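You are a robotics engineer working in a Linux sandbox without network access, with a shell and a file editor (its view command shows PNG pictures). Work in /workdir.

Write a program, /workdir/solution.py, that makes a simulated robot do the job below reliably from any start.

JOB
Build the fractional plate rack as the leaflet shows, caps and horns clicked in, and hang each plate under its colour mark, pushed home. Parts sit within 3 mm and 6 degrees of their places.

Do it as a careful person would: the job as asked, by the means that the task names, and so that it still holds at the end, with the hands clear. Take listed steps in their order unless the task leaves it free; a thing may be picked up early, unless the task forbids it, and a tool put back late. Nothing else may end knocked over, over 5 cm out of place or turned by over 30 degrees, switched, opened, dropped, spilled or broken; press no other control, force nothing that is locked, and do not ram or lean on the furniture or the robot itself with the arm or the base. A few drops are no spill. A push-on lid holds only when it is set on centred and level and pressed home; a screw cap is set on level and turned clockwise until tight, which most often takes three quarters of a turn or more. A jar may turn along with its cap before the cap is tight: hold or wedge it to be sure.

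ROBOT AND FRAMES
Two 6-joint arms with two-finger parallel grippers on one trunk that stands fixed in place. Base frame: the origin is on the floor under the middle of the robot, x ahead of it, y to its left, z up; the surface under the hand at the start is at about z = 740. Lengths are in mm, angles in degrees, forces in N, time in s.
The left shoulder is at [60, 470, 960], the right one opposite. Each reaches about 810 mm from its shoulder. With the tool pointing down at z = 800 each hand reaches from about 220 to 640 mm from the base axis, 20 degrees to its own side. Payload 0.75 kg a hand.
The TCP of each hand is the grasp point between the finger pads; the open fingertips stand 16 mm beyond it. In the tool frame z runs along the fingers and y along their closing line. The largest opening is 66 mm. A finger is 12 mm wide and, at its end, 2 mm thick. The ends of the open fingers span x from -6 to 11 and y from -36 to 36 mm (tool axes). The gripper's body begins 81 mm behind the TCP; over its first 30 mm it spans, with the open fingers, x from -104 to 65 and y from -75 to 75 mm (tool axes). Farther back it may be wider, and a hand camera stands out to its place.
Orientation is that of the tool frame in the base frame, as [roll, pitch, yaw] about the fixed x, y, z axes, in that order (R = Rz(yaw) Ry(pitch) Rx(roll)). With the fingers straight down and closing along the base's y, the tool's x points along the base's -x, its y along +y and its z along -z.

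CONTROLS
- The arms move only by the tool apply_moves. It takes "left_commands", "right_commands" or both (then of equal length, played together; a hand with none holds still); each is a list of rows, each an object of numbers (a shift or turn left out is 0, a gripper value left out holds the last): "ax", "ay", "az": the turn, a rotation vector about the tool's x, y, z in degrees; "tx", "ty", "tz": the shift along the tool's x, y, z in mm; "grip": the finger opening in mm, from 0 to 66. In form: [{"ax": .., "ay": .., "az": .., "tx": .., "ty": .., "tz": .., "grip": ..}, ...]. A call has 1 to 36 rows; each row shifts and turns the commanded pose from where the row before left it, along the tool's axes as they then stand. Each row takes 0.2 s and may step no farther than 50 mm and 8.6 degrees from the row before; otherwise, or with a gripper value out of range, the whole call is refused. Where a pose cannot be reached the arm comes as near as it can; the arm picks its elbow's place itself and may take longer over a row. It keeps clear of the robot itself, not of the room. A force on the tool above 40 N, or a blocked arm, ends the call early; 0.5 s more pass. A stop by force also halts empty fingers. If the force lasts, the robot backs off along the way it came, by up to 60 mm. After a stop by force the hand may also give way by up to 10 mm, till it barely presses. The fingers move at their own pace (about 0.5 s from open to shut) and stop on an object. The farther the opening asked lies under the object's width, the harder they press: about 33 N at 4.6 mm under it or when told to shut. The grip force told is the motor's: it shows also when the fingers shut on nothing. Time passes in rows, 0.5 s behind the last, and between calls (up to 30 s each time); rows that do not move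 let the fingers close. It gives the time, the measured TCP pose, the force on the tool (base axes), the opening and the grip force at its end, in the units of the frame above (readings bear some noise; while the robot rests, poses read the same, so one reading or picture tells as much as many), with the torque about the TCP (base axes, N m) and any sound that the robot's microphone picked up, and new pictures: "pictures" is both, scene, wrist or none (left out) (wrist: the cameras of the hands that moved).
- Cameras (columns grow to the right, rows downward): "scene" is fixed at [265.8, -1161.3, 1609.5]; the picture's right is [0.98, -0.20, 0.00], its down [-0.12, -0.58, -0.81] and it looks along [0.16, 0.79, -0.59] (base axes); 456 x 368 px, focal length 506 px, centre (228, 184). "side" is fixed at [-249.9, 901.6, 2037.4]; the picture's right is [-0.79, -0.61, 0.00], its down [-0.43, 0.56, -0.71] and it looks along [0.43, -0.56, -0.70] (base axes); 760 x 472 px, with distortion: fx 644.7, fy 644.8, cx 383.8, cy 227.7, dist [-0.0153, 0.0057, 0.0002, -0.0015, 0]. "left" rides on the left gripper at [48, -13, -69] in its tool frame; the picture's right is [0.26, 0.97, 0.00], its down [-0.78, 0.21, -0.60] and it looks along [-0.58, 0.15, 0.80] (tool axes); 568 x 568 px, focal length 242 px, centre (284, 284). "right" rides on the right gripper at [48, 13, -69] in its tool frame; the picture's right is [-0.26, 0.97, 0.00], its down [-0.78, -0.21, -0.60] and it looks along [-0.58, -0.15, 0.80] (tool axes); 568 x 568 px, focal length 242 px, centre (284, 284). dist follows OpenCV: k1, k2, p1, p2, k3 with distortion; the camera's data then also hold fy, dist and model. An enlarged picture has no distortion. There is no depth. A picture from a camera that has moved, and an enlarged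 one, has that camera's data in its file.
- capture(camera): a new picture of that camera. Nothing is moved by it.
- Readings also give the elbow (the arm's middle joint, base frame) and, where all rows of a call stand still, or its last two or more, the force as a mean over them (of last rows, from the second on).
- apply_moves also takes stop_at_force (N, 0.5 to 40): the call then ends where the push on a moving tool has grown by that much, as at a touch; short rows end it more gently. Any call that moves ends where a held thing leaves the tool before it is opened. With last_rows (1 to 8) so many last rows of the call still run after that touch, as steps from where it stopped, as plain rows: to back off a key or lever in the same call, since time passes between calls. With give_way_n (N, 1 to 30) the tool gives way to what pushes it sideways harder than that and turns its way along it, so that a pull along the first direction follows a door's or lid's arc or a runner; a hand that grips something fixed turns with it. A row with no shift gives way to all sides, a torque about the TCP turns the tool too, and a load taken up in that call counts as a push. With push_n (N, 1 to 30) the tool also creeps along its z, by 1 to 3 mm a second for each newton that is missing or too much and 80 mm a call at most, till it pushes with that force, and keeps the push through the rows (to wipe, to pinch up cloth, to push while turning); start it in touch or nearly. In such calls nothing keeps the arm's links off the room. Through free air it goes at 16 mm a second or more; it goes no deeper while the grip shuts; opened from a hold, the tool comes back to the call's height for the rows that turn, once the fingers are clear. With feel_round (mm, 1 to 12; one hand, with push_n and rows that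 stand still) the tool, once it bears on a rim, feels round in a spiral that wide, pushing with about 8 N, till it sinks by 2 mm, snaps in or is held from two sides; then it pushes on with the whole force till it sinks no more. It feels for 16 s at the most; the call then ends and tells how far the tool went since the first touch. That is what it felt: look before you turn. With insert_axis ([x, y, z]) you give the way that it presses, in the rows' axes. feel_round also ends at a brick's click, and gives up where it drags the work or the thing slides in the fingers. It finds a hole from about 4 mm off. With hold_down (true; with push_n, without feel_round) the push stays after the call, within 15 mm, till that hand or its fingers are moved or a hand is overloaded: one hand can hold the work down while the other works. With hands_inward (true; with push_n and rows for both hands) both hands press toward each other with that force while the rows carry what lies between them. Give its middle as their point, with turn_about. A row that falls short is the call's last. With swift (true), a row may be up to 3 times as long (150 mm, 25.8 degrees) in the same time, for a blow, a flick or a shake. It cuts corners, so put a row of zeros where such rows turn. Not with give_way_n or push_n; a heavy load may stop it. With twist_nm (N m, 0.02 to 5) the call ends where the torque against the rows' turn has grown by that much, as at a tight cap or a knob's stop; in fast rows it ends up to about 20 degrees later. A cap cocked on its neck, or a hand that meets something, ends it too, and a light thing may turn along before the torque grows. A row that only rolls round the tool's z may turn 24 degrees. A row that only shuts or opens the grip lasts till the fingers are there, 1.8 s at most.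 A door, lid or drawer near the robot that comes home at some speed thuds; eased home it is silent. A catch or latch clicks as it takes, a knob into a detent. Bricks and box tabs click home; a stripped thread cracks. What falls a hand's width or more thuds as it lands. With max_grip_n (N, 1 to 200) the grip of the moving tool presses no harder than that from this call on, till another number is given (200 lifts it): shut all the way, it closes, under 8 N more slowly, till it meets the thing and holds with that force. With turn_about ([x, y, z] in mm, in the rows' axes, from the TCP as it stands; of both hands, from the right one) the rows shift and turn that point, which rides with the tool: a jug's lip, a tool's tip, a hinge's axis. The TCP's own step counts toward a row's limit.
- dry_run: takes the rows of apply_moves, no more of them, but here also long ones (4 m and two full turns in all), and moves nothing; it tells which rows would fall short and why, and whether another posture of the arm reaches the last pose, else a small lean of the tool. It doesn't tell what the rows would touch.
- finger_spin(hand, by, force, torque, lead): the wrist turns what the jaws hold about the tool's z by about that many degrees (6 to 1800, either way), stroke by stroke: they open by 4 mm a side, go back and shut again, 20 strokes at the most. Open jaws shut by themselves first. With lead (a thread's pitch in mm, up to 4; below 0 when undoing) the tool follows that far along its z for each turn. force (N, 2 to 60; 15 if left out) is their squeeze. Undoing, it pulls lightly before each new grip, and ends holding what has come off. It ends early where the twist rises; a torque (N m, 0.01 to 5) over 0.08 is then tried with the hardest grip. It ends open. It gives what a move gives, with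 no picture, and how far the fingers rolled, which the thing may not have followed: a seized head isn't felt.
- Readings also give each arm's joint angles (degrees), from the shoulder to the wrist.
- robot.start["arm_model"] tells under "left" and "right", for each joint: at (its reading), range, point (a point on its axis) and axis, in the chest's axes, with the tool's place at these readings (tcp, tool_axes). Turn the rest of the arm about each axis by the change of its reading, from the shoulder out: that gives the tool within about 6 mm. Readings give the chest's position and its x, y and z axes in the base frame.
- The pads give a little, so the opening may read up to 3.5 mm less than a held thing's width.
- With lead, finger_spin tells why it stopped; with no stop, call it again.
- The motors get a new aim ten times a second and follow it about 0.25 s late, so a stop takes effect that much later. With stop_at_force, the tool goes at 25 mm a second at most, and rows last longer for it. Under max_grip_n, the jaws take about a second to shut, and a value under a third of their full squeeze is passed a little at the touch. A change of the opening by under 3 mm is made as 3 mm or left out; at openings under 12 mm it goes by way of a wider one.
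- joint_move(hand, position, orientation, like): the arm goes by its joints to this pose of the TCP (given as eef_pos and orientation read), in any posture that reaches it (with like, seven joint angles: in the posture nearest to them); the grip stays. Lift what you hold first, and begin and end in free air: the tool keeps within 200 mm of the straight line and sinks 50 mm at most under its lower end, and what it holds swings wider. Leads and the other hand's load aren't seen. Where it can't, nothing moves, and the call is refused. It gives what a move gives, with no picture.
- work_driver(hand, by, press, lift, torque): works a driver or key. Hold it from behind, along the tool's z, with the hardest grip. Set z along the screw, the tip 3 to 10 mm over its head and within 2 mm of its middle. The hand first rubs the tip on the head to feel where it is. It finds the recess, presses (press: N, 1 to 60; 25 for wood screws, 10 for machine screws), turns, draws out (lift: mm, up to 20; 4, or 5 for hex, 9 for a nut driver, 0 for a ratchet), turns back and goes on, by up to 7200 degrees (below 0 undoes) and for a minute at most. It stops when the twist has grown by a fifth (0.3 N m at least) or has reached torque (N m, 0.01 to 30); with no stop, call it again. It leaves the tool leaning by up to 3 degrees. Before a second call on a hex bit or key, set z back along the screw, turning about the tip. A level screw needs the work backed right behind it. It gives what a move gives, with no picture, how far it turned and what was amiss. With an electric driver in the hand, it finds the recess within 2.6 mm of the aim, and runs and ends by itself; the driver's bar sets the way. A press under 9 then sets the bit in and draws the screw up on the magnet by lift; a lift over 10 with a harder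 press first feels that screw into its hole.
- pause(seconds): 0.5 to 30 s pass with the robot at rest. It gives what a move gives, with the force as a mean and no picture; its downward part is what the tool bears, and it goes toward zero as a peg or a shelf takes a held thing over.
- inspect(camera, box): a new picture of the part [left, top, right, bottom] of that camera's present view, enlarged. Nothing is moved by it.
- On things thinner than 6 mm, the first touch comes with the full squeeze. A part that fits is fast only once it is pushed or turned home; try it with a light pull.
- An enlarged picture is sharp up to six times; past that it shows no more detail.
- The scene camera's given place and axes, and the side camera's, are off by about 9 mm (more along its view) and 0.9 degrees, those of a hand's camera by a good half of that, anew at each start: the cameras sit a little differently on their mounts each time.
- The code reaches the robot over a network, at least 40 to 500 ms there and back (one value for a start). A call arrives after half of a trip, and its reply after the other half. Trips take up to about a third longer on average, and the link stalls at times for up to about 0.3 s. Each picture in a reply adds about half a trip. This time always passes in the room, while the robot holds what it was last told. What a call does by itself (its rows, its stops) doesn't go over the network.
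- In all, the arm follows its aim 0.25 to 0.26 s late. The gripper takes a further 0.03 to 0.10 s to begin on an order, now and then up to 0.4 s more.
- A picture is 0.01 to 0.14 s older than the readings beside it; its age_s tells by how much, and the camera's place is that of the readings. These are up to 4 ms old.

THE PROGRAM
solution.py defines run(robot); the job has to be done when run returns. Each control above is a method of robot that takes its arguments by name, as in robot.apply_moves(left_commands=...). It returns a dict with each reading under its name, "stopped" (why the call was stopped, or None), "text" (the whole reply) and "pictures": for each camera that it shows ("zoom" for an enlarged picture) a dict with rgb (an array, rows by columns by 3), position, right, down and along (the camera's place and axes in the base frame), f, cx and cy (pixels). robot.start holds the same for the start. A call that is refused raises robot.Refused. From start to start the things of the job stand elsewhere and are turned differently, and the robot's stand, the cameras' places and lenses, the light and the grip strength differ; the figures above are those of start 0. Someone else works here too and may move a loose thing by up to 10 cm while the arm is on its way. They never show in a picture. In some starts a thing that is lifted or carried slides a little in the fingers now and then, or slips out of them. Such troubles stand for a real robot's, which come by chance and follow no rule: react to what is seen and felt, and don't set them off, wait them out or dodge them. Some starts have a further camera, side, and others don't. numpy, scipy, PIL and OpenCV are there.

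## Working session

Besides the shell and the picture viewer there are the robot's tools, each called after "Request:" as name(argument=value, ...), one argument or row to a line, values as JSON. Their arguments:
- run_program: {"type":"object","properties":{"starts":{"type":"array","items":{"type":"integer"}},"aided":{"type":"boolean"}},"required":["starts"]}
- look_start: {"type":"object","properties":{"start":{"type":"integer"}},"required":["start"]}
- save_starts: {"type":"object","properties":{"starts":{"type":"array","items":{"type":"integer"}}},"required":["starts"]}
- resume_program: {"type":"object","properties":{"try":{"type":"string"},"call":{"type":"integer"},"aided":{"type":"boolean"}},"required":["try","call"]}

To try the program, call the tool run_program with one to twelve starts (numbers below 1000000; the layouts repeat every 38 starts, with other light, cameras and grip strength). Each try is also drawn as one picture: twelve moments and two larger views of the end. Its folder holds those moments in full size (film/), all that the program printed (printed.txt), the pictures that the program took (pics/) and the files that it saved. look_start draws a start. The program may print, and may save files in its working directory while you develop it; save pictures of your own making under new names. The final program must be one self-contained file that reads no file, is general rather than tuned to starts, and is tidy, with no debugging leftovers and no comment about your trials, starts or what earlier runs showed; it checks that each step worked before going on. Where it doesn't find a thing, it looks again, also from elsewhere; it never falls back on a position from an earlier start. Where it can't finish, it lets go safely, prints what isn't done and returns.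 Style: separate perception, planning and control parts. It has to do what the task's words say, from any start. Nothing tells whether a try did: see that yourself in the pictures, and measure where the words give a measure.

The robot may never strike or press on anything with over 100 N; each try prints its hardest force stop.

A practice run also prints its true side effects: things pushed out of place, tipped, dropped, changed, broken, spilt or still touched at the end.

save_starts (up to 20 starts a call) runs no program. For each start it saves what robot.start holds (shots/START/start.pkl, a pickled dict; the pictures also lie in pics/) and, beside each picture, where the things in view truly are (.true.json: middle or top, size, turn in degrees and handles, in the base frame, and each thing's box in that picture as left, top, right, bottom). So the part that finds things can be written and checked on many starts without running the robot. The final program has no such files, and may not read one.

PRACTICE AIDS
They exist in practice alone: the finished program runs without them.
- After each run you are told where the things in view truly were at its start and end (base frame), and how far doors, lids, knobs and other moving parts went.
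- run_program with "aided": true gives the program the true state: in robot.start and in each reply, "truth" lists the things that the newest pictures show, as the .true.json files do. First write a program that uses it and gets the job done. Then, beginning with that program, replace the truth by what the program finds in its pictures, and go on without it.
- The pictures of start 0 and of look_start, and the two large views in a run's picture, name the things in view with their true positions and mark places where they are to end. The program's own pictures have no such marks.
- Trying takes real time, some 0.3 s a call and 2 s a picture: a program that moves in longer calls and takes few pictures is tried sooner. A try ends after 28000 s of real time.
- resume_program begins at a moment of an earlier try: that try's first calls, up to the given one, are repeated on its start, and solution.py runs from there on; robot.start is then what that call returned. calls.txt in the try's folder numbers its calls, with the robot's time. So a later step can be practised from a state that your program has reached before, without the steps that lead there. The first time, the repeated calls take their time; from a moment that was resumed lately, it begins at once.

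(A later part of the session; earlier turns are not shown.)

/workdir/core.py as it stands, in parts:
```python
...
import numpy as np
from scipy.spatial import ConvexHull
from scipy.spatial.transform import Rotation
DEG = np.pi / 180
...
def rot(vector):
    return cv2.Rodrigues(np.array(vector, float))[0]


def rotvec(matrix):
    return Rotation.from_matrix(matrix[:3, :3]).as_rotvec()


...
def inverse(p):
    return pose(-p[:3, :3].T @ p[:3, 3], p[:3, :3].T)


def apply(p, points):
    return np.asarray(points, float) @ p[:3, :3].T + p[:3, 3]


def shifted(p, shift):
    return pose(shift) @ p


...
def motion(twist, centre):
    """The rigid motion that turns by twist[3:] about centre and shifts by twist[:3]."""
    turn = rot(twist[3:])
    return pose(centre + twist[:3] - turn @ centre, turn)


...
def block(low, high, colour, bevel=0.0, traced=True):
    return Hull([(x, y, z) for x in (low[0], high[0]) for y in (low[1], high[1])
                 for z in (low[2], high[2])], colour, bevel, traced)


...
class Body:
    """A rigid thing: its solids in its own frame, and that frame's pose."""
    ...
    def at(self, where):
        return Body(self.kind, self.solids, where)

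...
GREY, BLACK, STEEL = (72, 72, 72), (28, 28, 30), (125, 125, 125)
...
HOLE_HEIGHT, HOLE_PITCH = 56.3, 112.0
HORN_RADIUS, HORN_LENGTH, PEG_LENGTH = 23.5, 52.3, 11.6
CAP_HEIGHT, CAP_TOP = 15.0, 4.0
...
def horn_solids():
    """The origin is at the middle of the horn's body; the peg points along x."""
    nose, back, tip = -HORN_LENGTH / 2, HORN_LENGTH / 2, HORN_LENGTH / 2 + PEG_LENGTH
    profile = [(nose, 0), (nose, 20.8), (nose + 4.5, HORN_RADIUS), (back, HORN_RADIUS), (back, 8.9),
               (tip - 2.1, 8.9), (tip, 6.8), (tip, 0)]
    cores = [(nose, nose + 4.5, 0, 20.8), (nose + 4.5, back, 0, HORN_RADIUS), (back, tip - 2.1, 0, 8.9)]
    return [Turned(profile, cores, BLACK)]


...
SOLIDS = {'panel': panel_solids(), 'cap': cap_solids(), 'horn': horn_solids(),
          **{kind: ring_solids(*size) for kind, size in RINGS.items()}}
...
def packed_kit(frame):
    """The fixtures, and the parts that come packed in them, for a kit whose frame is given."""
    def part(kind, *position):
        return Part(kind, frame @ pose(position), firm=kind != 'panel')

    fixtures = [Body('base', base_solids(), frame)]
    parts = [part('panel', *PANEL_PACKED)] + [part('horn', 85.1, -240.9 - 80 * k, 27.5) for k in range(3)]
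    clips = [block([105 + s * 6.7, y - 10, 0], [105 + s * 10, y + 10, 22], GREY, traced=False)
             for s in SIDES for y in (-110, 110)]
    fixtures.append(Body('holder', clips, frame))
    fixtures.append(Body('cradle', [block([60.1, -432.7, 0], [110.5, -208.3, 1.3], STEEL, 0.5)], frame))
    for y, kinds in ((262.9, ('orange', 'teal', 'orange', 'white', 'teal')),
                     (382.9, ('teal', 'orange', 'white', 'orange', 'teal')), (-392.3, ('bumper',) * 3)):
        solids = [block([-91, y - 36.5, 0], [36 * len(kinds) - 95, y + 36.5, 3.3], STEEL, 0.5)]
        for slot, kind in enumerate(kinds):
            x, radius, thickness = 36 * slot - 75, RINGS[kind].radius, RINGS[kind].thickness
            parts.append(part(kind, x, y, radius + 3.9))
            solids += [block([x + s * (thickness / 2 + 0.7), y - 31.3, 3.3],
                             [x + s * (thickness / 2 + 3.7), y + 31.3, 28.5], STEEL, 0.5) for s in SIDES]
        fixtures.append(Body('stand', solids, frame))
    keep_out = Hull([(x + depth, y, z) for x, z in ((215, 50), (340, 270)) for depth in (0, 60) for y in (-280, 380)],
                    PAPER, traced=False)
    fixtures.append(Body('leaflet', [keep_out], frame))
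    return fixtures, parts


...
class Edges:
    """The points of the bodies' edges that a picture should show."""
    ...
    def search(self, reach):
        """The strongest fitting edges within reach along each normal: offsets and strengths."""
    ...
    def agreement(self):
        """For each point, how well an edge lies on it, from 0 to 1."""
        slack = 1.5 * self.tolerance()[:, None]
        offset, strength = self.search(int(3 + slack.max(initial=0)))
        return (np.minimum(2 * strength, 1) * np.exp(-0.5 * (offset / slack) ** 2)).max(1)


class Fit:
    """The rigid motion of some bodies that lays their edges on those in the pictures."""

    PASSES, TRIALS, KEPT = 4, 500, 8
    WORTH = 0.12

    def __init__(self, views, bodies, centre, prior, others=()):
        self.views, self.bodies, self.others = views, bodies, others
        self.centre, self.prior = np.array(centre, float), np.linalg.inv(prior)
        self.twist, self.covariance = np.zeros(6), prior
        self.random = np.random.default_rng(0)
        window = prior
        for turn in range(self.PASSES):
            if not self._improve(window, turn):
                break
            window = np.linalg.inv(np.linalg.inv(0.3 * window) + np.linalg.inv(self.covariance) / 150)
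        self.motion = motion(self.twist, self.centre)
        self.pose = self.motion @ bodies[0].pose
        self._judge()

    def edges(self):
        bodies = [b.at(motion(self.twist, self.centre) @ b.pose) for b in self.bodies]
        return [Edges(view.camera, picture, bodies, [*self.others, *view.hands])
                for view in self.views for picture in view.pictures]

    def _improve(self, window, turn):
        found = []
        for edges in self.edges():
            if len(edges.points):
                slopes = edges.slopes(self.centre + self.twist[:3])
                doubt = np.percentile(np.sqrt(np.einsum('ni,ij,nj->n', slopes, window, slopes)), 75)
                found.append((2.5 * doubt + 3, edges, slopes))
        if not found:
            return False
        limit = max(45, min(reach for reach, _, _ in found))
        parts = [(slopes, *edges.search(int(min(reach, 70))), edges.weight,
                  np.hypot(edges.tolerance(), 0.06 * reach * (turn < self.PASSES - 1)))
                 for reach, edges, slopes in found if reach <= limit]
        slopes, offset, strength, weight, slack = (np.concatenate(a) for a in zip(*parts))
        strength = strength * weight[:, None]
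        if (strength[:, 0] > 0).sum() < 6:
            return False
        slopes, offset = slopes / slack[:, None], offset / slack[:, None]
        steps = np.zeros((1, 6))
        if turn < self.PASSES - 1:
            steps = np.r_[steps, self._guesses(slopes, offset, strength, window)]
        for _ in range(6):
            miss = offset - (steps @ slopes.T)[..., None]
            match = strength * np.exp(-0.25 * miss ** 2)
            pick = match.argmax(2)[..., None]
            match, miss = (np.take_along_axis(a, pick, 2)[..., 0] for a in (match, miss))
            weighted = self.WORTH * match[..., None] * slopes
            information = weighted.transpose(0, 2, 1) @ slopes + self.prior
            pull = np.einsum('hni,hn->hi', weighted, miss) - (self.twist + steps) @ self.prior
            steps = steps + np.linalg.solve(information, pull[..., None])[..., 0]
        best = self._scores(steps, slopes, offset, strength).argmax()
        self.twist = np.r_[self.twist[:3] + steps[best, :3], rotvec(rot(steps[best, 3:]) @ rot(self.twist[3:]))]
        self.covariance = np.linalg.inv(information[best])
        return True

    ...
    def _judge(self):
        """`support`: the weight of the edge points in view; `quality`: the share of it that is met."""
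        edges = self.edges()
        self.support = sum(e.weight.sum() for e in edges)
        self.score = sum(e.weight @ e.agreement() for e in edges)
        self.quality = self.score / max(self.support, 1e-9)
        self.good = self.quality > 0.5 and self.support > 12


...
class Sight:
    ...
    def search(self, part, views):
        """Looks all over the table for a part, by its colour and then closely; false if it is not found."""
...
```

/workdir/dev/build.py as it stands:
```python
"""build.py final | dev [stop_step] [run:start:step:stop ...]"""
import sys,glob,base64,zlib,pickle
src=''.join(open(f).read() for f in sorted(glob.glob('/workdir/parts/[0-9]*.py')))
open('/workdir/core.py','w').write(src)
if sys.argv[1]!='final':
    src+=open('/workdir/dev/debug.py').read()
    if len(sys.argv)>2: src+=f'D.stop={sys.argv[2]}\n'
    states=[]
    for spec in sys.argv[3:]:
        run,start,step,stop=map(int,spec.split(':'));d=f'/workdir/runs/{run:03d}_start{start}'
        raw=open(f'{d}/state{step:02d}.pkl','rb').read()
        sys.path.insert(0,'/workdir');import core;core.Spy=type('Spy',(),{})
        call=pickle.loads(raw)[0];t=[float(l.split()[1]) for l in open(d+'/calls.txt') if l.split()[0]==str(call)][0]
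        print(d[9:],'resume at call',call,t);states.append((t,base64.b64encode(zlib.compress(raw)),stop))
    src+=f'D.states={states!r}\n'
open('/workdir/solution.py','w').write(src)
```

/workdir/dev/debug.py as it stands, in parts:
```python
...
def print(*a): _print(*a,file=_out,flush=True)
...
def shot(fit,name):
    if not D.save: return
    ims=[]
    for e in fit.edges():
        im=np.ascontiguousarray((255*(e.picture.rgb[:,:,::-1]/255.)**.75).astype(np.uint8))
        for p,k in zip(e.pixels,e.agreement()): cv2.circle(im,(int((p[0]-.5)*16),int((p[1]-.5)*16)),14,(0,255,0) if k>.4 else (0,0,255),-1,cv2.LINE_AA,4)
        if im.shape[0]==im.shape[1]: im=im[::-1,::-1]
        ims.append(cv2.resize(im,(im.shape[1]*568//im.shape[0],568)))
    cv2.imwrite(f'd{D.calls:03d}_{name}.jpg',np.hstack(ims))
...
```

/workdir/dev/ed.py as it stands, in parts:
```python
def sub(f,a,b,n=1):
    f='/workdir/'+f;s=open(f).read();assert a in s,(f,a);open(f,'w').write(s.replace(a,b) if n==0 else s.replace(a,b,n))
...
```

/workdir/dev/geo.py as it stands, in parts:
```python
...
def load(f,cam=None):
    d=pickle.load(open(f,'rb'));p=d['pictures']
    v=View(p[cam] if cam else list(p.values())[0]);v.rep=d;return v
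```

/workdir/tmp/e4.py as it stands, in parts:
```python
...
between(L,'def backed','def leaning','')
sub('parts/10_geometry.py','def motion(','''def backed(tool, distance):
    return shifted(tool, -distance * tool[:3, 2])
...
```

```bash
cd /workdir && cp core.py /tmp/core_old.py && cat > /tmp/e1.py <<'E'
from ed import *
f='parts/30_perception.py'
sub(f,'''    """The rigid motion of some bodies that lays their edges on those in the pictures."""

    PASSES, TRIALS, KEPT = 4, 500, 8
    WORTH = 0.12

    def __init__(self, views, bodies, centre, prior, others=()):
        self.views, self.bodies, self.others = views, bodies, others
        self.centre, self.prior = np.array(centre, float), np.linalg.inv(prior)
        self.twist, self.covariance = np.zeros(6), prior
''','''    """The rigid motion of some bodies that lays their edges on those in the pictures.

    Cameras disagree a little, so each of several views has a small shift of its own; these follow the twist.
    """

    PASSES, TRIALS, KEPT = 4, 500, 8
    WORTH, DISAGREEMENT = 0.12, 0.7

    def __init__(self, views, bodies, centre, prior, others=()):
        self.views, self.bodies, self.others = views, bodies, others
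        prior = block_diag(prior, np.eye(3 * len(views)) * (self.DISAGREEMENT if len(views) > 1 else 1e-3) ** 2)
        self.centre, self.prior = np.array(centre, float), np.linalg.inv(prior)
        self.twist, self.covariance = np.zeros(len(prior)), prior
''')
sub(f,'''        self.motion = motion(self.twist, self.centre)
        self.pose = self.motion @ bodies[0].pose
        self._judge()

    def edges(self):
        bodies = [b.at(motion(self.twist, self.centre) @ b.pose) for b in self.bodies]
        return [Edges(view.camera, picture, bodies, [*self.others, *view.hands])
                for view in self.views for picture in view.pictures]

    def _improve(self, window, turn):
        found = []
        for edges in self.edges():
            if len(edges.points):
                slopes = edges.slopes(self.centre + self.twist[:3])
''','''        self._judge()
        self.twist, self.covariance = self.twist[:6], self.covariance[:6, :6]
        self.motion = motion(self.twist, self.centre)
        self.pose = self.motion @ bodies[0].pose

    def _edges(self):
        """The edges in each picture, with the number of its view."""
        bodies = [body.at(motion(self.twist[:6], self.centre) @ body.pose) for body in self.bodies]
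        return [(Edges(shifted(view.camera, -shift), picture, bodies, [*self.others, *view.hands]), number)
                for number, (view, shift) in enumerate(zip(self.views, self.twist[6:].reshape(-1, 3)))
                for picture in view.pictures]

    def _improve(self, window, turn):
        found = []
        for edges, number in self._edges():
            if len(edges.points):
                slopes = edges.slopes(self.centre + self.twist[:3])
                slopes = np.c_[slopes, np.kron(np.eye(len(self.views))[number], slopes[:, :3])]
''')
sub(f,"steps = np.zeros((1, 6))","steps = np.zeros((1, len(self.twist)))")
sub(f,"        self.twist = np.r_[self.twist[:3] + steps[best, :3], rotvec(rot(steps[best, 3:]) @ rot(self.twist[3:]))]\n",
"""        turned = rotvec(rot(steps[best, 3:6]) @ rot(self.twist[3:6]))
        self.twist = self.twist + steps[best]
        self.twist[3:6] = turned
""")
sub(f,'''        edges = self.edges()
        self.support = sum(e.weight.sum() for e in edges)
        self.score = sum(e.weight @ e.agreement() for e in edges)
''','''        self.edges = [edges for edges, _ in self._edges()]
        self.support = sum(edges.weight.sum() for edges in self.edges)
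        self.score = sum(edges.weight @ edges.agreement() for edges in self.edges)
''')
sub('parts/10_geometry.py',"from scipy.spatial import ConvexHull","from scipy.linalg import block_diag\nfrom scipy.spatial import ConvexHull")
sub('dev/debug.py',"fit.edges()","fit.edges")
f='parts/20_models.py'
sub(f,"= 23.5, 52.3, 11.6","= 23.7, 52.5, 11.6")
sub(f,'''    profile = [(nose, 0), (nose, 20.8), (nose + 4.5, HORN_RADIUS), (back, HORN_RADIUS), (back, 8.9),
               (tip - 2.1, 8.9), (tip, 6.8), (tip, 0)]
    cores = [(nose, nose + 4.5, 0, 20.8), (nose + 4.5, back, 0, HORN_RADIUS), (back, tip - 2.1, 0, 8.9)]''',
'''    profile = [(nose, 0), (nose, 21.0), (nose + 4.9, HORN_RADIUS), (back, HORN_RADIUS), (back, 8.9),
               (tip - 2.1, 8.9), (tip, 6.8), (tip, 0)]
    cores = [(nose, nose + 4.9, 0, 21.0), (nose + 4.9, back, 0, HORN_RADIUS), (back, tip - 2.1, 0, 8.9)]''')
sub(f,"[part('horn', 85.1, -240.9 - 80 * k, 27.5) for k in range(3)]","[part('horn', 85.6, -240.9 - 80 * k, 26.5) for k in range(3)]")
sub(f,'''    fixtures.append(Body('cradle', [block([60.1, -432.7, 0], [110.5, -208.3, 1.3], STEEL, 0.5)], frame))
''','''    rails = [block([66, -240.9 - 80 * k + s * 16.7, 0], [105, -240.9 - 80 * k + s * 20.7, 7], STEEL, traced=False)
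             for s in SIDES for k in range(3)]
    fixtures.append(Body('cradle', [block([60.1, -432.7, 0], [110.5, -208.3, 1.3], STEEL, 0.5), *rails], frame))
''')
E
./py /tmp/e1.py && ./py dev/build.py dev 19 && cat > /tmp/r.py <<'E'
from g import *
import glob,core
S=SOLIDS['horn'];rng=np.random.default_rng(1)
for f in sorted(glob.glob('runs/027_start10[5]/view[12]*.pkl'))+sorted(glob.glob('runs/027_start10/view1*.pkl'))+sorted(glob.glob('runs/027_start101/view1*.pkl')):
    part,views,a,k,sc,truth=pickle.load(open(f,'rb'))
    if part.kind!='horn' or len(views)<2 or len(a)<2 or not hasattr(a[0],'shape'): continue
    txt=f[-16:]
    for dis in (1e-3,.7,1.2):
        Fit.DISAGREEMENT=dis;res=[]
        for d in (-4,4):
            P=motion(np.r_[0,0,0,0,d*DEG,0],a[1])@part.pose
            fit=Fit(views,[Body('horn',S,P)],a[1],a[0],sc.bodies(part));K=inverse(sc.frame)@fit.pose
            res.append(f'q{fit.quality:.2f} p{np.arcsin(-K[2,0])/DEG:5.1f} z{apply(K,[38,0,0])[2]:.1f}')
        txt+=' | '+' '.join(res)
    print(txt)
E
./py /tmp/r.py
```

```text
t105/view131.pkl | q0.63 p -3.5 z69.1 q0.63 p -3.1 z68.9 | q0.74 p -1.0 z68.2 q0.74 p -0.9 z68.2 | q0.75 p -1.0 z68.3 q0.75 p -0.9 z68.3
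t105/view153.pkl | q0.59 p  1.6 z69.3 q0.59 p  1.6 z69.2 | q0.78 p  2.5 z68.4 q0.78 p  2.5 z68.4 | q0.79 p  2.5 z68.4 q0.78 p  2.5 z68.4
t105/view198.pkl | q0.72 p  1.7 z66.7 q0.71 p  1.7 z66.7 | q0.76 p  1.7 z66.9 q0.76 p  1.7 z66.9 | q0.76 p  1.7 z66.9 q0.76 p  1.7 z66.9
t105/view232.pkl | q0.52 p -2.7 z69.9 q0.52 p -2.7 z69.8 | q0.71 p -0.6 z68.7 q0.70 p -0.6 z68.7 | q0.71 p -0.6 z68.8 q0.71 p -0.6 z68.8
t105/view238.pkl | q0.55 p -2.7 z69.0 q0.55 p -2.5 z68.9 | q0.71 p -0.7 z68.1 q0.71 p -0.6 z68.1 | q0.71 p -0.7 z68.2 q0.71 p -0.6 z68.1
t105/view258.pkl | q0.69 p  3.8 z65.3 q0.69 p  3.8 z65.3 | q0.76 p  3.8 z65.7 q0.76 p  3.8 z65.7 | q0.77 p  3.8 z65.6 q0.76 p  3.9 z65.6
rt10/view144.pkl | q0.57 p  3.4 z60.0 q0.57 p  3.5 z60.0 | q0.73 p  3.7 z59.6 q0.73 p  3.7 z59.5 | q0.73 p  3.7 z59.7 q0.73 p  3.7 z59.6
rt10/view187.pkl | q0.79 p  0.1 z70.1 q0.79 p  0.1 z70.1 | q0.80 p  0.1 z70.2 q0.80 p  0.2 z70.2 | q0.80 p  0.1 z70.2 q0.80 p  0.2 z70.2
rt10/view196.pkl | q0.80 p  0.0 z68.9 q0.80 p  0.1 z68.9 | q0.81 p  0.1 z69.0 q0.81 p  0.1 z68.9 | q0.81 p  0.1 z69.0 q0.81 p  0.1 z69.0
t101/view116.pkl | q0.76 p -0.9 z68.8 q0.76 p -0.8 z68.8 | q0.77 p -0.8 z68.8 q0.77 p -0.8 z68.8 | q0.77 p -0.8 z68.9 q0.77 p -0.8 z68.8
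t101/view151.pkl | q0.71 p -0.6 z61.6 q0.71 p -0.6 z61.5 | q0.79 p -0.1 z61.6 q0.78 p -0.1 z61.6 | q0.79 p -0.1 z61.6 q0.78 p -0.1 z61.6
```

```bash
cd /workdir && cat > dev/stat.py <<'E'
import sys,re,glob
for d in sorted(glob.glob(f'/workdir/runs/{int(sys.argv[1]):03d}_start*'),key=lambda d:int(d.split('start')[1])):
    L=open(d+'/log.txt').read().split('\n');out=[];call=0;notes=[];steps=[];pushes=[];k=-1;minq=[]
    for l in L:
        m=re.match(r'\[(\d+) ',l)
        if m: call=int(m[1])
        if '=== STEP' in l: k=int(l.split()[4]);steps.append(call);last=0
        m=re.search(r' push (\d+) moved',l)
        if m and pushes and pushes[-1].endswith('?'): pushes[-1]=pushes[-1][:-1]+m[1]
        if 'heard: snap' in l: pushes.append(f'{k}:?')
        elif 'TEXT' in l: notes.append(f'{call}/{k} '+re.sub(r'\(the readings.*|; the commanded.*|, approached as far as the arm can','',l.split('TEXT')[1].strip())[:110])
        if l and not l.startswith(('[',' ','Traceback')): notes.append(f'{call}/{k} '+l[:110])
        if 'touch plan' in l and k in(0,1,2): notes.append(f'{call}/{k} fingertip press')
        if l.endswith('BAD') and 'rack' not in l: notes.append(f'{call}/{k} '+' '.join(l.split()[2:5])+' BAD')
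        if 'search for' in l and k>=0: notes.append(f'{call}/{k} '+l.split('] ',1)[1][:200])
    steps.append(call)
    print('##',d.split('/')[-1],'calls',steps[0],[b-a for a,b in zip(steps,steps[1:])],'snaps',*pushes)
    prev=None
    for n in notes:
        t=n.split(' ',1)[1]
        if t!=prev: print('   ',n)
        prev=t
E
mv dev/stat.py dev/stats.py; ./py dev/stats.py 27
```

```text
## 027_start2 calls 26 [29, 46, 25, 31, 75] snaps 1:20 2:20 3:21
    183/4 the horn under the orange mark: there is no free way for the right arm
    232/4 core.Trouble: the horn under the orange mark could not be put in
## 027_start10 calls 26 [42, 39, 25, 33, 81] snaps 1:20 2:20 3:17
    19/-1 bear right q0.35/163 BAD
    22/-1 bear right q0.49/589 BAD
    35/0 stopped in row 4 (left hand): the held thing left the tool
    36/0 the panel: the panel has slipped from the fingers
    190/4 the horn under the orange mark: there is no free way for the right arm
    246/4 core.Trouble: the horn under the orange mark could not be put in
## 027_start101 calls 28 [24, 28, 23, 35, 32, 112, 35, 33, 41, 31, 34, 35, 31, 34, 32, 33, 31, 65, 41] snaps 1:20 2:20 3:25 4:21 5:29
    26/-1 meas cap q0.36/119 BAD
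    165/4 heard: pop
    179/5 the horn under the teal mark: the fingers did not close on the horn
    224/5 heard: thud
    230/5 the horn under the teal mark: there is no free way for the left arm
    373/8 stopped in row 6 (right hand): the force on the tool passed its limit at 48 N 
    373/8 the bumper under the white mark: the right arm has met something
    688/17 stopped in row 4 (right hand): the force on the tool passed its limit at 49 N 
    688/17 white plate 1: the right arm has met something
    699/17 stopped in row 5 (right hand): the force on the tool passed its limit at 50 N 
    699/17 white plate 1: the right arm has met something
## 027_start102 calls 26 [26, 50, 42, 34, 81] snaps 1:20 2:20 3:21
    104/2 bear right q0.37/44 BAD
    104/2 bear right q0.47/43 BAD
    205/4 the horn under the orange mark: there is no free way for the right arm
    259/4 core.Trouble: the horn under the orange mark could not be put in
## 027_start103 calls 32 [23, 24, 44, 33, 44, 74] snaps 1:20 2:20 3:25 4:21
    26/-1 meas cap q0.32/128 BAD
    28/-1 meas cap q0.38/67 BAD
    30/-1 meas cap q0.43/59 BAD
    208/5 the horn under the teal mark: the fingers did not close on the horn
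    228/5 the horn under the teal mark: there is no free way for the left arm
    274/5 core.Trouble: the horn under the teal mark could not be put in
## 027_start105 calls 26 [29, 40, 24, 55, 44, 61, 36, 32, 33, 31, 32, 31, 33, 32, 33, 38, 33, 34, 34] snaps 1:20 2:20 3:21 4:21 5:21
    57/1 meas cap q0.05/69 BAD
    58/1 the left cap: the cap is no longer where it was
    64/1 meas cap q0.06/140 BAD
    64/1 search for cap [([-95, -263, 7], -71.0, 0), ([-253, 27, 7], -20.0, 0)]
    71/1 left hand out of reach: row 3 (row 3: the arm would meet the robot's body; short by 3.0 mm and 0.0 degrees)
    73/1 left hand out of reach: row 1 (row 1: the arm would meet the robot's body; short by 3.0 mm and 0.0 degrees)
    147/3 the horn under the white mark: the horn has not clicked in
    232/5 meas horn q0.50/372 BAD
    232/5 meas horn q0.49/370 BAD
    233/5 the horn under the teal mark: the horn is not to be seen in the hand
    252/5 the horn under the teal mark: the horn has caught on its way in
```

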